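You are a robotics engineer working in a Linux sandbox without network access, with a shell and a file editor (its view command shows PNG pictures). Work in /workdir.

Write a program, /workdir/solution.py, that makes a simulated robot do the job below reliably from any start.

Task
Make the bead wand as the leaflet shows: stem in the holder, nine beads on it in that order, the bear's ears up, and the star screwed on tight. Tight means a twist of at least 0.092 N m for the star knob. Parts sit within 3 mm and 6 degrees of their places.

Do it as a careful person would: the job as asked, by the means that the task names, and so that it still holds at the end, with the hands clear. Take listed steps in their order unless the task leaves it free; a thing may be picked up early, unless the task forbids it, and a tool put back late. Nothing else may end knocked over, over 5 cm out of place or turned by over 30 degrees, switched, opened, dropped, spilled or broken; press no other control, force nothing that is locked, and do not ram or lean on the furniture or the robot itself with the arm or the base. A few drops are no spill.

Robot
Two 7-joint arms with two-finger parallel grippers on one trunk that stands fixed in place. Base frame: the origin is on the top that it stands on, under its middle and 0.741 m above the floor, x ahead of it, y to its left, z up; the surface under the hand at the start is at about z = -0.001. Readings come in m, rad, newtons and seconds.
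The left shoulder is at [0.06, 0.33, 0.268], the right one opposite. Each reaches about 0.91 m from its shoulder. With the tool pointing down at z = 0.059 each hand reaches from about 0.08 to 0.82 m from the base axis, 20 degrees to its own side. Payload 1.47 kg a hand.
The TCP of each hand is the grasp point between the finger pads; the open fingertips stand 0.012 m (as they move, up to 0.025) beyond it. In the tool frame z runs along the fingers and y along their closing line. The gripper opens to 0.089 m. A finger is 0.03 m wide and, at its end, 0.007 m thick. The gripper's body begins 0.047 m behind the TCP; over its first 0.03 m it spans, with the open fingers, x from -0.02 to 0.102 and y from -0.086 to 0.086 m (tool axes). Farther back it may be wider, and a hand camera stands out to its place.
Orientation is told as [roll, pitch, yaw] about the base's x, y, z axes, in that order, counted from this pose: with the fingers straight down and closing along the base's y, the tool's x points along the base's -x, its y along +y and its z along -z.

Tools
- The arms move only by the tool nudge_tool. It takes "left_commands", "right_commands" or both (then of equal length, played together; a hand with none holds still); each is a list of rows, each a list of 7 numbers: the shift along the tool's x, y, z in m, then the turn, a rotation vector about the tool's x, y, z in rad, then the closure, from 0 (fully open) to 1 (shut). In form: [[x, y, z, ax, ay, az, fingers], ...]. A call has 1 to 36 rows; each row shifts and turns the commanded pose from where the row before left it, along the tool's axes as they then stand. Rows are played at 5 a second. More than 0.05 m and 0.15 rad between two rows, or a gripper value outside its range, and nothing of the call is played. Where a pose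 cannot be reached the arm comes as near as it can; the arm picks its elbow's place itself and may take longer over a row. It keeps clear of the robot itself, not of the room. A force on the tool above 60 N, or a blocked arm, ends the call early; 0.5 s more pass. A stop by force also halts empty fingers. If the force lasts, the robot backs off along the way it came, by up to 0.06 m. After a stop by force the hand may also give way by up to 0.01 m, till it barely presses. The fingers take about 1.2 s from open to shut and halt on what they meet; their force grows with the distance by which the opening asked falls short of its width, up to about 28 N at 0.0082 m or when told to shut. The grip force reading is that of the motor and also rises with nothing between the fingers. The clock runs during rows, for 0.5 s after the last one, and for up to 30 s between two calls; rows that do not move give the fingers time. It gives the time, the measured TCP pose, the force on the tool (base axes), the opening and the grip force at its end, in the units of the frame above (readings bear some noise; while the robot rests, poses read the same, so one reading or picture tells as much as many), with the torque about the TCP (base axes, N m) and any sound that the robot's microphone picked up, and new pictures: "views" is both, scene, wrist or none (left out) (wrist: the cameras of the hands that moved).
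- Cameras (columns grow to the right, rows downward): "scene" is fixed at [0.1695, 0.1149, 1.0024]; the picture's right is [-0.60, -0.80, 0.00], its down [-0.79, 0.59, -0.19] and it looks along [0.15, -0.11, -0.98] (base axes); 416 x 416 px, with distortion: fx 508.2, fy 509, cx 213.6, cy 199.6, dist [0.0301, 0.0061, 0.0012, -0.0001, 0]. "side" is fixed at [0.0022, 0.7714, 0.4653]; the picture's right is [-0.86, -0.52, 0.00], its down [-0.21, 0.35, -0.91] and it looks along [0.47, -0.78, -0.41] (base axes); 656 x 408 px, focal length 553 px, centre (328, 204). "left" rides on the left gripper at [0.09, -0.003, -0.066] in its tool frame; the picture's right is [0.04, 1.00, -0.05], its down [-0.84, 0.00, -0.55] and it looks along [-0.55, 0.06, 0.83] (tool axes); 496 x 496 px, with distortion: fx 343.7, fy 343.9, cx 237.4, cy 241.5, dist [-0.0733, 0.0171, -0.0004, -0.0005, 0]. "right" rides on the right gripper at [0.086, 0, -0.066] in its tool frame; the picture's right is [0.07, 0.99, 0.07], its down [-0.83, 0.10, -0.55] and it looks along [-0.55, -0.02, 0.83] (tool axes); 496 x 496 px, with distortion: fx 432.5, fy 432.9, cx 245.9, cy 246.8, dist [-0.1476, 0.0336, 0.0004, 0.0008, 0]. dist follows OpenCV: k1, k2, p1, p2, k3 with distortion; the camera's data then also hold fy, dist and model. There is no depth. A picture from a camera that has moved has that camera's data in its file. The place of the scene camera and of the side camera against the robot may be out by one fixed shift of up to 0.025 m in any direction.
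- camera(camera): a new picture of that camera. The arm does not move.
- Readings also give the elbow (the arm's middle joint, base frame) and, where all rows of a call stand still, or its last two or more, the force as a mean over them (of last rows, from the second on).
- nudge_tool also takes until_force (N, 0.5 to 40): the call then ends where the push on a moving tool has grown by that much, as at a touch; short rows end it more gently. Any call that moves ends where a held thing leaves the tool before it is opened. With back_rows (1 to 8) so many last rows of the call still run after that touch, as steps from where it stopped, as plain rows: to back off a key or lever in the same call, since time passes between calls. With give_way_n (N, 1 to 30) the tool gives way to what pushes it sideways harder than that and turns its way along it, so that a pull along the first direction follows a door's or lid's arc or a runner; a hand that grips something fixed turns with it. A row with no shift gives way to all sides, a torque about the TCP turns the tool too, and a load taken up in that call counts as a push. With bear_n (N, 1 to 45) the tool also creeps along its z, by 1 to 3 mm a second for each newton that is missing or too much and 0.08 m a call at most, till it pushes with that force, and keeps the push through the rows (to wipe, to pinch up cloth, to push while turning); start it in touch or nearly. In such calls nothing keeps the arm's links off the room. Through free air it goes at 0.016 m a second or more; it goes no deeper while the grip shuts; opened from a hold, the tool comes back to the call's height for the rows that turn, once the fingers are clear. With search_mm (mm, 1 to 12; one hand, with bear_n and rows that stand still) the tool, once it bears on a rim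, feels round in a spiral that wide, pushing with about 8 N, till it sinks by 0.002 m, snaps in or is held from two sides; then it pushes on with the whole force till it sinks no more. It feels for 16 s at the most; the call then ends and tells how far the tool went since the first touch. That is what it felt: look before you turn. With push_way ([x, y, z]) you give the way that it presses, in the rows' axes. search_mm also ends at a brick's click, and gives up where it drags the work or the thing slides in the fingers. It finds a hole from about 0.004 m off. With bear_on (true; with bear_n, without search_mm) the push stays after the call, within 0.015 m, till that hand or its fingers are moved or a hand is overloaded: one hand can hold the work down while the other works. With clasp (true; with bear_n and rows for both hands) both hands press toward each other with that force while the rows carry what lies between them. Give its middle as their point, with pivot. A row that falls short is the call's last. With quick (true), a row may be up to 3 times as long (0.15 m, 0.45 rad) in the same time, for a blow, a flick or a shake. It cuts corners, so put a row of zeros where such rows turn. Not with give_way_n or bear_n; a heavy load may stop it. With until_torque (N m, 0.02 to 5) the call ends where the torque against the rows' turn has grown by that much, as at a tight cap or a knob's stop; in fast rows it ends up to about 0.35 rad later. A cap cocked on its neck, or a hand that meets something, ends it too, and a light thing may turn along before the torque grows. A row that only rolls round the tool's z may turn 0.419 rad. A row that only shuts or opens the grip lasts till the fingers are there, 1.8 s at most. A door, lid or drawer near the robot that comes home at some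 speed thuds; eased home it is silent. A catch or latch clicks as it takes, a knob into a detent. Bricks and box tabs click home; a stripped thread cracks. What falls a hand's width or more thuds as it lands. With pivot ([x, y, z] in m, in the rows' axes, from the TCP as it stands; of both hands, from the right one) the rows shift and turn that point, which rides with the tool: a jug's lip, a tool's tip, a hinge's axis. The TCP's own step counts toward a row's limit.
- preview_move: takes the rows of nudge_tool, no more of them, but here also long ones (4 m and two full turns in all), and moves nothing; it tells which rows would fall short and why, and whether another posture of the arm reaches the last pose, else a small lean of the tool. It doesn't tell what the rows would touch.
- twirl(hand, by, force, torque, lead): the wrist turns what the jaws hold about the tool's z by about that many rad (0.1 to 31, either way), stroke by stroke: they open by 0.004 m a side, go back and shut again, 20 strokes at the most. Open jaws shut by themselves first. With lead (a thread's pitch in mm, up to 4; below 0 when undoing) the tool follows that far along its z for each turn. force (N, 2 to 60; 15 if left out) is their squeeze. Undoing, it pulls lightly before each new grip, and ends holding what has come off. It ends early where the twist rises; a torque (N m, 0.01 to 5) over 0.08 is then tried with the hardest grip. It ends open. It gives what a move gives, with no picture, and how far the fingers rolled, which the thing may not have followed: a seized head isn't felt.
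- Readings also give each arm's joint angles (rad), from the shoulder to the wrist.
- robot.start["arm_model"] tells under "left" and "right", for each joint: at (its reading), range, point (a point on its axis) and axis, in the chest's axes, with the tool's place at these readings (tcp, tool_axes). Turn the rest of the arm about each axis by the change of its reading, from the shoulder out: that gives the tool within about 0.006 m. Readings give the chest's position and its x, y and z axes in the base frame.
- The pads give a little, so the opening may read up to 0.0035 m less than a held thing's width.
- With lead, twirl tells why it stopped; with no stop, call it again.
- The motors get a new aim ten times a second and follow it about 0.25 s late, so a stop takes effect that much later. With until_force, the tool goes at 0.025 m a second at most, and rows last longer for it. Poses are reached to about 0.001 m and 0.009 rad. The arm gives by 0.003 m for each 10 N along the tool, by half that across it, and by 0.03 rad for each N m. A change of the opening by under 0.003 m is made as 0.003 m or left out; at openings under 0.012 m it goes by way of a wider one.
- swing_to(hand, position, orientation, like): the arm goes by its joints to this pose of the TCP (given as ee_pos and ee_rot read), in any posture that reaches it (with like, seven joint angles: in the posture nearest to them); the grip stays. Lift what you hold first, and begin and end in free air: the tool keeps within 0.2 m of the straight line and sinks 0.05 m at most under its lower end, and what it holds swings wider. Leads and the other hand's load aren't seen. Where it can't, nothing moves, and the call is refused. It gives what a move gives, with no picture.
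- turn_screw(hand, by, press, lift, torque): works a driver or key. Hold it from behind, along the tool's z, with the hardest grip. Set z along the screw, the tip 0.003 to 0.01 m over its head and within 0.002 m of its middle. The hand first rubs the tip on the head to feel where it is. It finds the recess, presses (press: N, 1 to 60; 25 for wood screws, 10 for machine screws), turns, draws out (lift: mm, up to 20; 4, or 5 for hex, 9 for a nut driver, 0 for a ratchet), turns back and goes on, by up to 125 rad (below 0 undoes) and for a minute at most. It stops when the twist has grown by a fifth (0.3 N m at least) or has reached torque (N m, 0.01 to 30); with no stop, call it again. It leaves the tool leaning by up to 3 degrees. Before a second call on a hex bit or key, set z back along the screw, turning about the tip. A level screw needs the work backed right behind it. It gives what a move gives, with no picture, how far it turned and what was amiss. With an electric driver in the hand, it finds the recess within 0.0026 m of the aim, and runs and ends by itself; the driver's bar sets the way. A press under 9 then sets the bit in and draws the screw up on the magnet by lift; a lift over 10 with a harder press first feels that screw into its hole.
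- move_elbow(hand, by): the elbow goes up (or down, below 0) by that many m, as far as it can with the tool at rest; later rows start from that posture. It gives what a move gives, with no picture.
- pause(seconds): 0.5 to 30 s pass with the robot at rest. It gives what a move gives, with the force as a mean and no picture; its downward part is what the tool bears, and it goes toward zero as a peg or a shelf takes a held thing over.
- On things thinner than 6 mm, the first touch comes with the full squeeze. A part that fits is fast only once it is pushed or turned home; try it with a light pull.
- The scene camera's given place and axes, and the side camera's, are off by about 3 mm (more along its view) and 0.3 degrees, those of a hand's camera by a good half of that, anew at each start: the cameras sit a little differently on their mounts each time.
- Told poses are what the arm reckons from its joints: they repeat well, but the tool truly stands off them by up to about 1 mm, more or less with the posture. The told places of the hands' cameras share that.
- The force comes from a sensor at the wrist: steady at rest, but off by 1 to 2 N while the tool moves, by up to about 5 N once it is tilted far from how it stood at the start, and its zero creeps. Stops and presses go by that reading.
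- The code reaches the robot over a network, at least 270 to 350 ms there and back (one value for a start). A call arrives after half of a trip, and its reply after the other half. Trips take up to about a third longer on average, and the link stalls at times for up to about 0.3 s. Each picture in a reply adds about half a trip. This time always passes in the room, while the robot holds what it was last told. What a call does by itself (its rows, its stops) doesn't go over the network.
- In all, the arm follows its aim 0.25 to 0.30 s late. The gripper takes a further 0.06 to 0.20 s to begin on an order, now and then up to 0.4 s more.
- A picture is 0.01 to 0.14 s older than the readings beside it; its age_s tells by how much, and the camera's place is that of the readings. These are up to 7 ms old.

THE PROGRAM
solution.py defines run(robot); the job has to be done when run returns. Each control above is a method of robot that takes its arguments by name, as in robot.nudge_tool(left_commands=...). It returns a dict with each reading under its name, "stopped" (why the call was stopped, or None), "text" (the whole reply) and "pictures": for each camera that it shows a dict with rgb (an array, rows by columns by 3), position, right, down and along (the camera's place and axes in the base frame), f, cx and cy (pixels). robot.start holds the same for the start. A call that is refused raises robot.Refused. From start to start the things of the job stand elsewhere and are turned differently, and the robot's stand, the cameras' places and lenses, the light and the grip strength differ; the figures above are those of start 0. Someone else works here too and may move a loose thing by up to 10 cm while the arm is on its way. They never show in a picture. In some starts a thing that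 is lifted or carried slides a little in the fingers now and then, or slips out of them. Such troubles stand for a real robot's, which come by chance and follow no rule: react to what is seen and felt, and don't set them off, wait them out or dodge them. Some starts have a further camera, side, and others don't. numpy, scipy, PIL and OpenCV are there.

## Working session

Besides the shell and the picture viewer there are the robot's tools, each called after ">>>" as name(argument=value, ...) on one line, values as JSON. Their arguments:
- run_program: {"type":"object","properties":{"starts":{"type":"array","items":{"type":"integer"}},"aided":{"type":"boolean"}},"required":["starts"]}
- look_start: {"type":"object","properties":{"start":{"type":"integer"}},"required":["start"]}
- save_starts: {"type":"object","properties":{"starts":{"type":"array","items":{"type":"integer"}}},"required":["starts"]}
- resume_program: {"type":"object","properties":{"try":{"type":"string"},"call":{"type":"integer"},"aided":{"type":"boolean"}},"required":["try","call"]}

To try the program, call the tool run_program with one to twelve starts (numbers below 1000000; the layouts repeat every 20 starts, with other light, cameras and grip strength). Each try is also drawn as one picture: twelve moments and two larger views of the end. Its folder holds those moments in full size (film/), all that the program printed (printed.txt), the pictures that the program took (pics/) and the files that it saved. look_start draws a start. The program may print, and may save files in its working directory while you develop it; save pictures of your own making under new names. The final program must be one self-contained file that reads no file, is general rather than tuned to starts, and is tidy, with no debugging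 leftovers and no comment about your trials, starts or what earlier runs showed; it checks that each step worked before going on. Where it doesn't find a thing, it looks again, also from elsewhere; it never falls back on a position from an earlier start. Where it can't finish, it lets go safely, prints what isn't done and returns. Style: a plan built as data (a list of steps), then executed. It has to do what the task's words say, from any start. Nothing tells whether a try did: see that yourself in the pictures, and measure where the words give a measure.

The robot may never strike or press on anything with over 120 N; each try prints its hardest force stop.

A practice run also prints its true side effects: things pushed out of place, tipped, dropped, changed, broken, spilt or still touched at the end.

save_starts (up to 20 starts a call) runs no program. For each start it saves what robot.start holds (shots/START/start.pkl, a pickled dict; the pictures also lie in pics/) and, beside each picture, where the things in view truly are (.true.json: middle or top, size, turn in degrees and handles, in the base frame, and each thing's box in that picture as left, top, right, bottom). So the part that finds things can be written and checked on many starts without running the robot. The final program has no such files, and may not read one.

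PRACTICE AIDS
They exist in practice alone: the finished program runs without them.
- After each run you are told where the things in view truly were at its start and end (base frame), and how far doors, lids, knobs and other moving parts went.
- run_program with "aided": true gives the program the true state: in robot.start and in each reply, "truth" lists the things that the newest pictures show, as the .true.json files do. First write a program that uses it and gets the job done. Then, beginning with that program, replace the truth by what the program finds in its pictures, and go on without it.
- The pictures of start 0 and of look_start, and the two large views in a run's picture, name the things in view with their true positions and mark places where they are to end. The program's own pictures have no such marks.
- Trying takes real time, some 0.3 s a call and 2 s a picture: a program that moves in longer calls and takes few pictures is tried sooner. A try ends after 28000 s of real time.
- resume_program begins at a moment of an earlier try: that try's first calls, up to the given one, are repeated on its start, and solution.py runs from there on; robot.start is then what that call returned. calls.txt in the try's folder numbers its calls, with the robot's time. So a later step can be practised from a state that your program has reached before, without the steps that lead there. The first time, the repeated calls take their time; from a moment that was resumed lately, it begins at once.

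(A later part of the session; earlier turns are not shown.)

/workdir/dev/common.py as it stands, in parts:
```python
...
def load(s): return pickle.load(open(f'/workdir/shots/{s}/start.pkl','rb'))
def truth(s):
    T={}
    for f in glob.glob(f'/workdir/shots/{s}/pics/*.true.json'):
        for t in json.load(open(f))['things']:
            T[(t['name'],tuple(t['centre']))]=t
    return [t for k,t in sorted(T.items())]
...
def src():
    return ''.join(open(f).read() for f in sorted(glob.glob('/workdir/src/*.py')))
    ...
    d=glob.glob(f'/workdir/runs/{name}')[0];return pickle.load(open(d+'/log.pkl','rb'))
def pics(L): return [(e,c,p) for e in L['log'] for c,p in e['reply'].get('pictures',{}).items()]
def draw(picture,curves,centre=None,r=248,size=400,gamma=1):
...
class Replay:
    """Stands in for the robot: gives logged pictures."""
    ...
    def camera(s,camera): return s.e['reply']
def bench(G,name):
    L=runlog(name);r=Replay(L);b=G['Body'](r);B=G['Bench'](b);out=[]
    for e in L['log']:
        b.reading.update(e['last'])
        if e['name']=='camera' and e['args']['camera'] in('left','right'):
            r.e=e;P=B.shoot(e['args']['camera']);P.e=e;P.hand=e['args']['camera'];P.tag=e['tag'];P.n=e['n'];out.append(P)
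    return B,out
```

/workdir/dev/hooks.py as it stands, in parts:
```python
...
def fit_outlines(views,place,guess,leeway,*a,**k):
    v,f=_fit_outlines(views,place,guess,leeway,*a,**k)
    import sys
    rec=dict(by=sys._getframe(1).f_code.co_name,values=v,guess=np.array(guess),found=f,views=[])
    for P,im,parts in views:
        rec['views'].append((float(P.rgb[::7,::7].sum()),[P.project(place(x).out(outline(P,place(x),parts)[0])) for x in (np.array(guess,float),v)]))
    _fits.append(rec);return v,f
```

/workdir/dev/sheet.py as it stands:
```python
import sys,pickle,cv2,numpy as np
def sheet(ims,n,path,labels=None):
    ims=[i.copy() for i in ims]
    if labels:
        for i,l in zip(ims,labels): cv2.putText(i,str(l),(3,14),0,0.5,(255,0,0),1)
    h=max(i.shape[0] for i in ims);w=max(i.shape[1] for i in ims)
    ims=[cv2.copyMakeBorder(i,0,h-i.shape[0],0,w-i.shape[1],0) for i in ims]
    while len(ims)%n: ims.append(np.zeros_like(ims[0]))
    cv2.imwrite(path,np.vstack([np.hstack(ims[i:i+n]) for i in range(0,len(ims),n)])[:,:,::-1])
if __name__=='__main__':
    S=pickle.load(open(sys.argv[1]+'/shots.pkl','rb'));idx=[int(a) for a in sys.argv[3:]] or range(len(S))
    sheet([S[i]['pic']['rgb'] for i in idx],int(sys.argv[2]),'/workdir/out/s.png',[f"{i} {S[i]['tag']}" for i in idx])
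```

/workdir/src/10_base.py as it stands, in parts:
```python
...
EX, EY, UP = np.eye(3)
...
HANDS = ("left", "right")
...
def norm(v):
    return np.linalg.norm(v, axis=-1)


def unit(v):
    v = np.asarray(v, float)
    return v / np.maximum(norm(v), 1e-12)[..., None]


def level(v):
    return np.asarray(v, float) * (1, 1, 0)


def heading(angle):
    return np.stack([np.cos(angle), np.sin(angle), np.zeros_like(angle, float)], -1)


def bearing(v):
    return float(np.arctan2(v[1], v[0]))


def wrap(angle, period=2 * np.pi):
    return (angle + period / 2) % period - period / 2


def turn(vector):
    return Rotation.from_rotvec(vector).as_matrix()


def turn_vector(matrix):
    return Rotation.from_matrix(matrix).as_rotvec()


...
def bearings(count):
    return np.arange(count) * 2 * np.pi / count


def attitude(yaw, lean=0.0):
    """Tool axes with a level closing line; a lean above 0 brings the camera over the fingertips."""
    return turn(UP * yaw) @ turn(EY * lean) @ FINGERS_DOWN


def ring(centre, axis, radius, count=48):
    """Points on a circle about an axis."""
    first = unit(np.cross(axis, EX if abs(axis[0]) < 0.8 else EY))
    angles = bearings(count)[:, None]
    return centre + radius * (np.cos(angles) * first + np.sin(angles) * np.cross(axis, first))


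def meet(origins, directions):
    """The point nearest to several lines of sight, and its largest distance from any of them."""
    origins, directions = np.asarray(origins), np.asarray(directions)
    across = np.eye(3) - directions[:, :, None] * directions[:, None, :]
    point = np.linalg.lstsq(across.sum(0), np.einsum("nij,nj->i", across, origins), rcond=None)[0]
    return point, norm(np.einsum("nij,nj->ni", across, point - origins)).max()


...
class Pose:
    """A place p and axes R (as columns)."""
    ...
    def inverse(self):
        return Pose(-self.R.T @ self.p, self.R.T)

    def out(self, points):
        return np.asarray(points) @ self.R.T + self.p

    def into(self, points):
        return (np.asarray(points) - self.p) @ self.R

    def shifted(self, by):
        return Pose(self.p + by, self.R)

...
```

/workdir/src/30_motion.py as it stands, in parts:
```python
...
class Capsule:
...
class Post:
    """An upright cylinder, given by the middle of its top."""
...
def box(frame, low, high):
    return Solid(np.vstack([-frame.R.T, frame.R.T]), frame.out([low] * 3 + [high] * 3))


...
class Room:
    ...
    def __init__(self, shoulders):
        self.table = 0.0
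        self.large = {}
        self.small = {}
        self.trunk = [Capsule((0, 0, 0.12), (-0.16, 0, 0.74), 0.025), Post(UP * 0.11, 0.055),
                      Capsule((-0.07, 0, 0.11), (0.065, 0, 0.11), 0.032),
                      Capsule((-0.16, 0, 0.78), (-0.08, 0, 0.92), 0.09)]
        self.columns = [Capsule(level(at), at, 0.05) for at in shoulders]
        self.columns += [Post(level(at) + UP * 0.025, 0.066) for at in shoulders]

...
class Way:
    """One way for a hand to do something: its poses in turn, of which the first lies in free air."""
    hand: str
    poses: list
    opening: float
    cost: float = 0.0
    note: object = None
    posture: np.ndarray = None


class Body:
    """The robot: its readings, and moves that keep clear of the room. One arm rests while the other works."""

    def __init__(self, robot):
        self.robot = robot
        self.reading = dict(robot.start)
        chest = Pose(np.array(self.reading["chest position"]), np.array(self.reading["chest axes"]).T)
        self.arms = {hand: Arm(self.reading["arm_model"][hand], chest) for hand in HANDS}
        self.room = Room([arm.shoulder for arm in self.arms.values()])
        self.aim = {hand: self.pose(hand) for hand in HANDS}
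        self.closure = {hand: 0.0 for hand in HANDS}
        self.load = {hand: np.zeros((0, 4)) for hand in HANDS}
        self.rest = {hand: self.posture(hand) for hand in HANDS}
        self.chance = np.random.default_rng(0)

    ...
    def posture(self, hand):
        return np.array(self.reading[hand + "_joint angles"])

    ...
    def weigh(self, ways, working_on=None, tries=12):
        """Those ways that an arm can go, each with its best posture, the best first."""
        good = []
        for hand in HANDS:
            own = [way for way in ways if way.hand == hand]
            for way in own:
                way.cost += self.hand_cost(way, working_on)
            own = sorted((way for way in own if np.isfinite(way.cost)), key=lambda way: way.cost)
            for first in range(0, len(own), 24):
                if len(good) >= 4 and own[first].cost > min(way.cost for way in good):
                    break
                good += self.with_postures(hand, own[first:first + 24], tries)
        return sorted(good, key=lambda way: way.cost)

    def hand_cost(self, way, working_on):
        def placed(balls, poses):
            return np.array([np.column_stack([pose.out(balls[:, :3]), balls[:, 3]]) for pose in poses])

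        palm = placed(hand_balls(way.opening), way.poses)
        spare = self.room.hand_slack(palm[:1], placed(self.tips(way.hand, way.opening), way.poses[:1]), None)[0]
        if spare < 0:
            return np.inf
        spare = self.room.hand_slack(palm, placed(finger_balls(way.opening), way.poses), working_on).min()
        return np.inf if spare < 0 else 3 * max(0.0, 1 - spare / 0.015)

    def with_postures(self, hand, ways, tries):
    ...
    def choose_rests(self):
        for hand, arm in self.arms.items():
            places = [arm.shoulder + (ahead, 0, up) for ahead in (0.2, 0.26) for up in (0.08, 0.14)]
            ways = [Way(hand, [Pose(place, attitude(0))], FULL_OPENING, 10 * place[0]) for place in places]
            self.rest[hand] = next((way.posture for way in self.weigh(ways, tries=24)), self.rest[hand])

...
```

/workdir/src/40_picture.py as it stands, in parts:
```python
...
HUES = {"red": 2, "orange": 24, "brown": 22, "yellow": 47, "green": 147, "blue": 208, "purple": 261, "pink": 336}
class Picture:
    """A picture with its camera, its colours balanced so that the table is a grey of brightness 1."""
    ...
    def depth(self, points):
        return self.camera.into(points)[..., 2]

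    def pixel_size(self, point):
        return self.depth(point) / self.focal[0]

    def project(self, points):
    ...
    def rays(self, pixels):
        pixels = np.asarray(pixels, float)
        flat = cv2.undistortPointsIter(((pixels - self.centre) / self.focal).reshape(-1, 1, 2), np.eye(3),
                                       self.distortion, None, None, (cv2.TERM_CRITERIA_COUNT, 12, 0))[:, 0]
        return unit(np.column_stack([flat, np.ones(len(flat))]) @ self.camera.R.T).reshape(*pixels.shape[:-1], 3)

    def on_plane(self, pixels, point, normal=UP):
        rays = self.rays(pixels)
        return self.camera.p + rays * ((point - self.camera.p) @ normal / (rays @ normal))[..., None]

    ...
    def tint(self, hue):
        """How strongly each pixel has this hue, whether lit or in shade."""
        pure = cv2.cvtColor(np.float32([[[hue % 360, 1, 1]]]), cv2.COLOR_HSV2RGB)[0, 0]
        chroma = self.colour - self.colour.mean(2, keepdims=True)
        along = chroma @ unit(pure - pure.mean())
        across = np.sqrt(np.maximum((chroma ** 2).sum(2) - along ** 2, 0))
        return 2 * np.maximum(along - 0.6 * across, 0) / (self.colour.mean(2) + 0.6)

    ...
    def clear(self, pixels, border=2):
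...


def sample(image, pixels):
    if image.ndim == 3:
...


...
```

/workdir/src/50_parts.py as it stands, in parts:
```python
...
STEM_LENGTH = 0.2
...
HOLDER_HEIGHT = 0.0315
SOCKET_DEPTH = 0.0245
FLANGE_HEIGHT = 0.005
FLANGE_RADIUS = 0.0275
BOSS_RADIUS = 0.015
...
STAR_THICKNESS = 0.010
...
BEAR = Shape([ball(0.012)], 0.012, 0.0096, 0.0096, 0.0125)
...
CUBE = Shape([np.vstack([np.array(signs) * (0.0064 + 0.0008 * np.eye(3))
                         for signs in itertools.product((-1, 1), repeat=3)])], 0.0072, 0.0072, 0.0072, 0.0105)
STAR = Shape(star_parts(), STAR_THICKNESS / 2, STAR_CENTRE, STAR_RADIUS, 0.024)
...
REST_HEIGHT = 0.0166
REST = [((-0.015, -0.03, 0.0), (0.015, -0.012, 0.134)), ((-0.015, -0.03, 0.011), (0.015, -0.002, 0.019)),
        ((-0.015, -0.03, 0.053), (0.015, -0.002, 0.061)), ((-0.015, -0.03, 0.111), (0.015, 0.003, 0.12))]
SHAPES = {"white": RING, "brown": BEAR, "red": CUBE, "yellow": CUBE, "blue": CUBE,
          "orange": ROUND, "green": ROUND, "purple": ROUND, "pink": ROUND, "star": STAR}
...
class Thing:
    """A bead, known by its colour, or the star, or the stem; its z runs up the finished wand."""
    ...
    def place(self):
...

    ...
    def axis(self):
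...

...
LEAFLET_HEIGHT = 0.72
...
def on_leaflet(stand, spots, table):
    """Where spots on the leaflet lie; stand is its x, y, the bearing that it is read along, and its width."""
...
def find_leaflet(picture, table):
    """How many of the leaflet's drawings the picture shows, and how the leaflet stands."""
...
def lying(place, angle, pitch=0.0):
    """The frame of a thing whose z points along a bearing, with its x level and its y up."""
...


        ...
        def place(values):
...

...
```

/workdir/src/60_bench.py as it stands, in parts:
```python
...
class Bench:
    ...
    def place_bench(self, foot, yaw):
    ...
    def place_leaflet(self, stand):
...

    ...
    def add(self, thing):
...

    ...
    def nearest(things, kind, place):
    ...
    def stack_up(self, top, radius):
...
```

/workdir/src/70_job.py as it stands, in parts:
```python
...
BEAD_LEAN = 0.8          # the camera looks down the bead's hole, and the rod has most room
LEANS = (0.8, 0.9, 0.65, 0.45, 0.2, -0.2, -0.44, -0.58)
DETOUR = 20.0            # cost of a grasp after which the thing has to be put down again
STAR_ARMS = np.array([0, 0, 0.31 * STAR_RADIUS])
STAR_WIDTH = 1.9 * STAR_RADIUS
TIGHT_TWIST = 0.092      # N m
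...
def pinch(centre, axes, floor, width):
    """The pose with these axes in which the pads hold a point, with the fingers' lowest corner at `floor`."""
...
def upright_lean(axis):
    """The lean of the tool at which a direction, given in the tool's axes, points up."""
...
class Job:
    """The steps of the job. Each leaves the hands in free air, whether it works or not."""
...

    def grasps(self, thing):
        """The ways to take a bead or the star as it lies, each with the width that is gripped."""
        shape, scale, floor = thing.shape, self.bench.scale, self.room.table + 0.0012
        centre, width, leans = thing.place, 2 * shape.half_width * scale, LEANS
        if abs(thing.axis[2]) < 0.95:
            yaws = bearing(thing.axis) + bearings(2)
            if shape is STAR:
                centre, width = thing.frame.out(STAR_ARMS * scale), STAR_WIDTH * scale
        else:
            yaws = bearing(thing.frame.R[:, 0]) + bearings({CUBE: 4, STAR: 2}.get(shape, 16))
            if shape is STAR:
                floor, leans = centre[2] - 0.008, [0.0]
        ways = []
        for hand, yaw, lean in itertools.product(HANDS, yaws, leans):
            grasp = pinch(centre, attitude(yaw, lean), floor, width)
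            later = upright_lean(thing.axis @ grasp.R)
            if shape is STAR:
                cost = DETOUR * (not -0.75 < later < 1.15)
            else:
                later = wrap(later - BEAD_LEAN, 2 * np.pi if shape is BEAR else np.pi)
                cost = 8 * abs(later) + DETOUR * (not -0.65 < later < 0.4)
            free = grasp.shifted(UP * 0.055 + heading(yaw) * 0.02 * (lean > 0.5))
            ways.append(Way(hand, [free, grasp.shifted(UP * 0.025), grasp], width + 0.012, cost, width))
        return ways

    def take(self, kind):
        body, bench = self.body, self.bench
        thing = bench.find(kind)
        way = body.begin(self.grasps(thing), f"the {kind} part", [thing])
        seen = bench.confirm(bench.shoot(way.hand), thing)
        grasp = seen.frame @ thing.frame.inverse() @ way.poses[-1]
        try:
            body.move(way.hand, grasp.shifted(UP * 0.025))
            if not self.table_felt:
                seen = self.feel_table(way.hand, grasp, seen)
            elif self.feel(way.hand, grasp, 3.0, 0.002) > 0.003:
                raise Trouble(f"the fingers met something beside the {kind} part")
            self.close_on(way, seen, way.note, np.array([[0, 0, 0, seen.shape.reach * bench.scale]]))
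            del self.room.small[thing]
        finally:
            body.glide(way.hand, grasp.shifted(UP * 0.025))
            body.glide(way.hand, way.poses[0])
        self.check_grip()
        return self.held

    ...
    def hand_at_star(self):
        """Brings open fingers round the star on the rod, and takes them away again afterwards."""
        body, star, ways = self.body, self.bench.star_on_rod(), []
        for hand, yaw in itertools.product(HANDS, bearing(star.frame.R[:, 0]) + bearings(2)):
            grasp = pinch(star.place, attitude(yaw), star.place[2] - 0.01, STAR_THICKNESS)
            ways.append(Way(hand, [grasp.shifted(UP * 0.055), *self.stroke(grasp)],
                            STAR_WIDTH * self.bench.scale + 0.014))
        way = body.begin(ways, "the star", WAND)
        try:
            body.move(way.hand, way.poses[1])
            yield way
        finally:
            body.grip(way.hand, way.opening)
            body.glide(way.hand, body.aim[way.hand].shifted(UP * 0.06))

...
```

View /workdir/out/s.png

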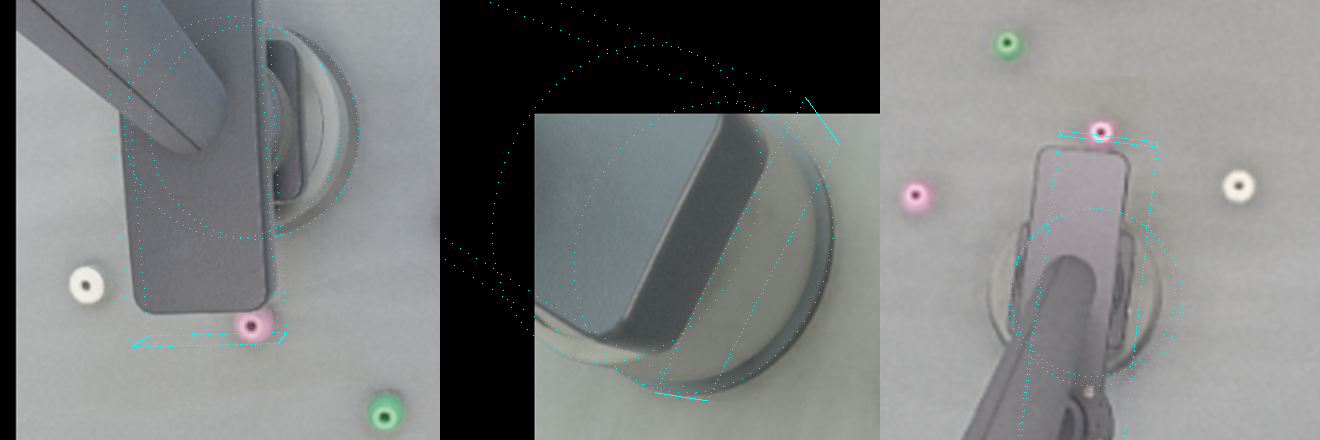

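```bash
cd /workdir/dev && python - <<'E'
from common import *
exec(src())
B,Ps=bench(globals(),'016_start8');Ps={P.n:P for P in Ps}
def px(P,r,q): return P.project(np.array([.04,0,.07]))+(np.array(q)-220)*2*r/440
a,b=Ps[19],Ps[137]
for qa,qb in(((136,313),(612-440,343)),((268,312),(727-440,128))):
    print(meet([a.camera.p,b.camera.p],[a.rays(px(a,130,qa)),b.rays(px(b,150,qb))]))
print(b.on_plane(px(b,150,(668-440,357)),np.array([.074,0,0]),EX))
def edges(lo,hi):
    c=np.array(list(itertools.product(*zip(lo,hi))));return [np.linspace(a,b,60) for a,b in itertools.combinations(c,2) if (a!=b).sum()==1]
E=edges((-.13,-.028,.093),(.075,.028,.111))+[ring(UP*0,UP,.055,90),ring(UP*.05,UP,.052,90),ring(UP*.09,UP,.045,90)]+[ring(np.array([0,0,.12])+t*np.array([-.16,0,.62]),unit([-.16,0,.62]),.025) for t in(0,.1,.2,.3,.4)]
ims=[]
for name in('016_start8','016_start5','016_start9','016_start1'):
    B,Q=bench(globals(),name)
    for P in Q:
        c=np.array([0,0,.07])
        if P.clear(P.project(np.array([c,c+UP*.07,c-UP*.05])),30).all() and P.depth(c)>0 and unit(P.camera.p-c)[2]<.75: ims.append((unit(P.camera.p-c)[2],draw(P,[P.project(e) for e in E],P.project(c),.11/P.pixel_size(c),440,.5)))
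print(len(ims));sheet([i for _,i in sorted(ims,key=lambda a:a[0])[:3]],3,'/workdir/out/s.png')
E
```

```text
(array([ 0.0719, -0.0255,  0.106 ]), np.float64(0.00011551603748187407))
(array([0.0724, 0.0223, 0.1023]), np.float64(0.0031673625895001604))
[ 0.074  -0.0249  0.0909]
10
```

View /workdir/out/s.png

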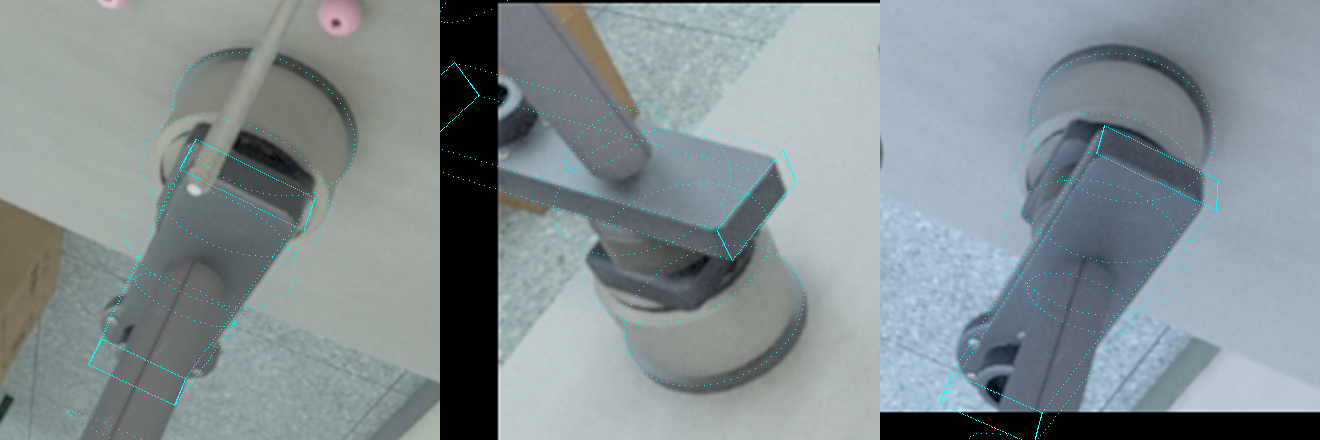

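```bash
cd /workdir && python - <<'E'
p='src/30_motion.py';s=open(p).read()
s=s.replace('''        self.trunk = [Capsule((0, 0, 0.12), (-0.16, 0, 0.74), 0.025), Post(UP * 0.11, 0.055),
                      Capsule((-0.07, 0, 0.11), (0.065, 0, 0.11), 0.032),
''','''        self.trunk = [Capsule((0, 0, 0.12), (-0.16, 0, 0.74), 0.025), Post(UP * 0.06, 0.056), Post(UP * 0.1, 0.04),
                      box(Pose(np.zeros(3), np.eye(3)), (-0.13, -0.028, 0.087), (0.075, 0.028, 0.11)),
''')
open(p,'w').write(s)
E
cd dev; cat > world.py <<'E'
from common import *
exec(src())
def world(s):
    st=load(s);r=Replay(dict(start=st));J=Job(r);B=J.bench;T=truth(s)
    stem=[t for t in T if 'stem' in t['name']][0];B.scale=max(stem['size'])/.2
    table=stem['centre'][2]+.0004-REST_HEIGHT*B.scale
    _,stand=max((find_leaflet(Picture(d),-.005) for d in st['pictures'].values()),key=lambda f:f[0])
    lf=[t for t in T if 'leaflet' in t['name']][0];stand[2]=np.radians(lf['yaw']+90)
    stand[:2]+=(np.array(lf['centre'])-on_leaflet(stand,(0,LEAFLET_HEIGHT/2),table)-heading(stand[2])*.026)[:2]
    B.place_leaflet(stand);foot=B.frame.p*(1,1,0)+UP*table;B.place_bench(foot,stand[2]);J.body.choose_rests()
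    for h in HANDS: J.body.reading[h+'_joint angles']=J.body.rest[h]
    R=J.room;R.small['holder']=Post(foot+UP*HOLDER_HEIGHT*B.scale,BOSS_RADIUS*B.scale);R.small['flange']=Post(foot+UP*FLANGE_HEIGHT*B.scale,FLANGE_RADIUS*B.scale)
    f=lying(np.array(stem['centre']),stand[2]-np.pi/2);f=f.shifted(-f.R[:,2]*.1*B.scale);B.rest=f
    R.small.update({part:box(f,*np.multiply(part,B.scale)) for part in REST})
    B.tips=[foot+UP*(STEM_LENGTH+HOLDER_HEIGHT-SOCKET_DEPTH)*B.scale];R.small['rod']=Post(B.tip,.005);B.stack_up(B.tip-UP*.02,.0125)
    for t in T:
        if 'bead' in t['name']:
            k=t['name'].split()[0].replace('bear','brown');B.add(Thing(k,Pose(np.r_[t['centre'][:2],table+SHAPES[k].foot*B.scale],turn(UP*np.radians(t['yaw']))),0))
        if 'star' in t['name']:
            f=lying(np.r_[t['centre'][:2],table+.0056*B.scale],np.radians(t['yaw']-90),-.05);B.add(Thing('star',f.shifted(level(f.R[:,2])*.004),0))
    return J
def one(s):
    J=world(s);out=[]
    for t in J.bench.things:
        if t.kind in('red','orange'): continue
        w=J.body.weigh(J.grasps(t),[t]);c=w[0].cost if w else np.inf
        if c%20>4 or (c>20 and t.kind!='star') or not w: out.append(f"{t.kind}{t.place[:2].round(3).tolist()} {c:.1f}/{len(w)}")
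    return s,J.bench.frame.p.round(3),out
if __name__=='__main__':
    import multiprocessing as mp,sys
    with mp.Pool(8) as p:
        for r in p.map(one,[int(a) for a in sys.argv[1:]] or range(20)): print(*r)
E
nproc; time OMP_NUM_THREADS=1 OPENBLAS_NUM_THREADS=1 python world.py 2>&1 | grep -v Warn
```

```text
2
0 [ 0.366  0.049 -0.001] ['purple[0.332, 0.049] 5.2/2']
1 [ 0.309 -0.185 -0.01 ] ['yellow[0.273, -0.233] 4.7/1']
2 [ 0.314  0.02  -0.006] []
3 [ 0.31   0.021 -0.007] []
4 [ 0.333  0.003 -0.007] []
5 [ 0.293  0.043 -0.007] ['brown[0.44, 0.178] 4.0/25']
6 [ 0.343 -0.087 -0.008] []
7 [ 0.344 -0.011 -0.002] []
8 [ 0.221 -0.028 -0.005] ['pink[0.101, -0.005] inf/0']
9 [ 0.279  0.136 -0.008] ['blue[0.403, 0.186] inf/0', 'yellow[0.418, 0.068] inf/0']
10 [ 0.344  0.031 -0.001] ['brown[0.466, 0.143] 4.1/42', 'blue[0.439, 0.011] inf/0']
11 [ 0.329  0.128 -0.001] []
12 [ 0.29  -0.073 -0.004] []
13 [ 0.324  0.023 -0.006] ['pink[0.586, 0.29] inf/0']
14 [0.267 0.084 0.   ] []
15 [ 0.34   0.001 -0.008] []
16 [ 0.317 -0.072 -0.001] []
17 [ 0.27   0.009 -0.004] ['brown[0.254, -0.006] inf/0', 'blue[0.307, 0.016] inf/0', 'yellow[0.241, 0.04] inf/0']
18 [ 0.249 -0.059 -0.009] ['purple[0.146, -0.102] 5.0/31', 'yellow[0.161, -0.388] 4.2/4']
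19 [0.361 0.03  0.   ] ['blue[0.363, 0.068] inf/0']
real	1m22.112s
user	2m37.793s
sys	0m3.123s
```

```bash
cd /workdir && python - <<'E'
p='src/30_motion.py';s=open(p).read()
a=s.index('        good = []\n        for hand in HANDS:');b=s.index('    def hand_cost')
s=s[:a]+'''        ways, good = sorted(ways, key=lambda way: way.cost), []
        for first in range(0, len(ways), 64):
            if len(good) >= 4 and ways[first].cost > good[0].cost:
                break
            for way in ways[first:first + 64]:
                way.cost += self.hand_cost(way, working_on) + 4 * sum(map(way.resembles, self.failed))
            for hand in HANDS:
                own = [way for way in ways[first:first + 64] if way.hand == hand and np.isfinite(way.cost)]
                good += self.with_postures(hand, own, tries) if own else []
            good.sort(key=lambda way: way.cost)
        return good

'''+s[b:]
s=s.replace('''    posture: np.ndarray = None

''','''    posture: np.ndarray = None

    def resembles(self, other):
        apart = self.poses[-1].inverse() @ other.poses[-1]
        return self.hand == other.hand and norm(apart.p) < 0.02 and norm(turn_vector(apart.R)) < 0.45

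''')
s=s.replace('''        self.chance = np.random''','''        self.failed = []
        self.chance = np.random''')
open(p,'w').write(s)
p='src/70_job.py';s=open(p).read()
s=s.replace("LEANS = (0.8, 0.9, 0.65, 0.45, 0.2, -0.2, -0.44, -0.58)","LEANS = (1.1, 1.0, 0.9, 0.8, 0.65, 0.5, 0.35, 0.2, 0.0, -0.2, -0.44, -0.58)")
a=s.index('    def grasps(');b=s.index('    def take(')
s=s[:a]+'''    def grasps(self, thing):
        """The ways to take a bead or the star as it lies; each notes the width gripped and what it leaves to do."""
        shape, scale, floor = thing.shape, self.bench.scale, self.room.table + 0.0012
        centre, width, leans = thing.place, 2 * shape.half_width * scale, LEANS
        if abs(thing.axis[2]) < 0.95:
            yaws = bearing(thing.axis) + bearings(2)
            if shape is STAR:
                centre, width = thing.frame.out(STAR_ARMS * scale), STAR_WIDTH * scale
        else:
            yaws = bearing(thing.frame.R[:, 0]) + bearings({CUBE: 4, STAR: 2}.get(shape, 24))
            if shape is STAR:
                floor, leans = centre[2] - STAR_GRIP * scale, [0.0]
        ways = []
        for yaw, lean in itertools.product(yaws, leans):
            grasp = pinch(centre, attitude(yaw, lean), floor, width)
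            later = upright_lean(thing.axis @ grasp.R)
            if shape is STAR:
                effort = DETOUR * (not -0.75 < later < 1.15)
            else:
                later = wrap(later - BEAD_LEAN, 2 * np.pi if shape is BEAR else np.pi)
                effort = 8 * abs(later) + DETOUR * (not -0.65 < later < 0.4)
            for hand, (rank, ahead) in itertools.product(HANDS, enumerate((0.02 * (lean > 0.4), -0.06 * np.sin(lean)))):
                poses = [grasp.shifted(UP * 0.045 + heading(yaw) * ahead), grasp.shifted(UP * 0.025), grasp]
                ways.append(Way(hand, poses, width + 0.012, effort + 2 * rank, (width, effort)))
        return ways

'''+s[b:]
s=s.replace('STAR_WIDTH = 1.9','STAR_GRIP = 0.009        # how far below the standing star\'s middle the fingers end\nSTAR_WIDTH = 1.9').replace("star.place[2] - 0.01, STAR_THICKNESS","star.place[2] - STAR_GRIP * self.bench.scale, STAR_THICKNESS")
open(p,'w').write(s)
p='dev/world.py';s=open(p).read()
s=s.replace("foot=B.frame.p*(1,1,0)+UP*table;","foot=np.r_[HOLD.get(s%20,B.frame.p[:2]),table];").replace("def world(s):","""import re
HOLD={}
for f in glob.glob('/workdir/runs/*/notes.txt'):
    m=re.search(r'find_holder (\\[.*?\\])',open(f).read())
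    if m: HOLD[int(f.split('_start')[1].split('/')[0])%20]=np.array(eval(m[1]))[:2]/1e3
def world(s):""")
open(p,'w').write(s)
E
cd dev; OMP_NUM_THREADS=1 python - <<'E' 2>&1 | grep -v Warn
from world import *
J=world(8);b=J.body
t=J.bench.nearest(J.bench.things,'pink',np.array([.1,0,0]))
for rod in(1,0):
    if not rod: del J.room.small['rod'],J.room.small['stack']
    W=J.grasps(t);ok=[w for w in W if np.isfinite(b.hand_cost(w,[t]))]
    d=lambda w:(w.hand[0],round(np.degrees(bearing(w.poses[0].R[:,1]))-90),round(float(upright_lean(w.poses[0].R[2])),2),round(float(w.cost),1))
    print(len(ok),sorted({d(w)[1:3] for w in ok})[:60])
    G=b.weigh(J.grasps(t),[t]);print([d(w) for w in G[:8]],G and G[0].posture)
print(one(8))
E
```

```text
6 [(-45, 0.8), (-45, 0.9), (-45, 1.0)]
[('l', -45, 0.8, 4.2), ('l', -45, 0.9, 4.4), ('r', -45, 0.8, 4.4), ('l', -45, 1.0, 4.6), ('r', -45, 0.9, 5.2), ('r', -45, 1.0, 6.0)] [ 0.56    0.5907  0.7121  1.9858  0.0048  1.4091 -2.6049]
46 [(-45, 0.8), (-45, 0.9), (-45, 1.0), (-30, 0.5), (-30, 0.65), (-30, 0.8), (-30, 0.9), (-30, 1.0), (-15, 0.5), (-15, 0.65), (-15, 0.8), (-15, 0.9), (-15, 1.0), (0, 0.5), (0, 0.65), (0, 0.8), (15, 0.5), (15, 0.65), (30, 0.5), (30, 0.65), (30, 0.8), (30, 0.9), (45, 0.9)]
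[('l', 30, 0.8, 2.7), ('l', -30, 0.8, 2.7), ('l', -15, 0.8, 2.7), ('r', -15, 0.8, 2.8), ('r', -30, 0.8, 2.9), ('r', 30, 0.8, 3.0), ('l', -15, 0.9, 3.4), ('r', -15, 0.9, 3.6)] [ 0.6381 -0.0046  0.3084  2.6933  1.0944  0.9346 -2.5703]
(8, array([ 0.226,  0.019, -0.005]), ['pink[0.101, -0.005] 4.2/6'])
```

```bash
cd /workdir && sed -i 's/-0.06 \* np.sin(lean)/0.06 * np.sin(lean)/' src/70_job.py && cd dev && cat > t7.py <<'E'
from common import *
exec(src())
items=pickle.load(open('/tmp/held.pkl','rb'))
def pic(a):
    P=Picture(a['data'],a['shift'],a['grey']);P.hidden=a['hidden'];P.tool=Pose(*a['tool']);return P
def spot_hole(picture, near, axis, scale):
    rings = np.array([ring(0, axis, radius * scale, 20) for radius in np.arange(0.0021, 0.0062, 0.0004)])
    image = np.log(cv2.GaussianBlur(picture.light, (0, 0), 0.7) + 0.05)
    for span, count in ((0.004, 25), (0.0003, 7)):
        offsets = list(itertools.product(np.linspace(-span, span, count), repeat=2))
        places = near + offsets @ ring(0, axis, 1, 4)[:2]
        steps = np.diff(sample(image, picture.project(places[:, None, None] + rings)), axis=1)
        score = (np.tanh(steps / 0.06).mean(2) ** 4).sum(1)
        near = places[score.argmax()]
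    return near, score.max()
if __name__=='__main__':
  res={};ims=[];lab=[]
  for a in items:
    if a['kind']=='star': continue
    P=pic(a);s=a['scale'];sh=SHAPES[a['kind']];l=a['lean'];ax=np.array([np.sin(l),0,-np.cos(l)]);hold=Pose(a['h0'],np.column_stack([np.cross(EY,ax),EY,ax]));F=P.tool@hold
    top,sc=spot_hole(P,F.out(UP*sh.foot*s),F.R[:,2],s);top=P.tool.into(top);h1=Pose(top-ax*sh.foot*s,hold.R)
    image=np.log(P.colour+.3) if a['kind']=='white' else P.tint(HUES[a['kind']])
    v,f=fit_outlines([(P,image,[sh.parts[0]*s])],lambda v:P.tool@h1.shifted(hold.R[:,:2]@v),np.zeros(2),[.002,.001],(6,4,2.5,2),.02,bleed=1)
    e=(h1.p-a['true'])@hold.R*1e3
    res.setdefault(a['kind'],[]).append((sc,f,*v*1e3,*e[:2]))
    if norm(v)>.0005 or a['tilt'] or norm(e[:2])>1.7:
        ims.append(draw(P,[P.project(P.tool.out(ring(top,ax,.0031*s))),P.project((P.tool@h1.shifted(hold.R[:,:2]@v)).out(ring(0,UP,sh.half_width*s)))],P.project(F.p),55,165,.7));lab.append(f"{a['tilt']} {v[0]*1e3:.1f},{v[1]*1e3:.1f} e{e[0]:.1f},{e[1]:.1f}")
  for k,r in res.items(): r=np.array(r);print(k,len(r),'min',r[:,:2].min(0).round(2),'mean',r.mean(0).round(2),'sd',r[:,2:].std(0).round(2))
  sheet(ims[:40],8,'/workdir/out/s.png',lab[:40]);print(len(ims))
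E
python t7.py
```

```text
white 38 min [0.61 0.46] mean [ 1.82  0.86 -0.31 -0.2  -0.48 -0.14] sd [0.44 0.39 0.52 0.55]
purple 20 min [2.68 0.9 ] mean [ 5.3   0.99  0.   -0.01 -0.71 -0.15] sd [0.06 0.09 0.53 0.5 ]
yellow 20 min [0.7  0.98] mean [ 2.81  1.   -0.01 -0.06 -0.59 -0.37] sd [0.13 0.23 0.47 0.46]
pink 44 min [3.39 0.96] mean [ 4.47  1.   -0.   -0.03 -0.48  0.02] sd [0.06 0.12 0.58 0.41]
brown 19 min [2.03 0.78] mean [ 2.88  0.91 -0.05 -0.07 -0.61  0.07] sd [0.2  0.27 0.39 0.49]
green 19 min [4.64 1.  ] mean [ 5.36  1.    0.02  0.01 -0.55 -0.2 ] sd [0.04 0.11 0.47 0.31]
blue 18 min [1.38 1.  ] mean [ 4.55  1.    0.06 -0.03 -0.43  0.11] sd [0.3  0.17 0.68 0.47]
36
```

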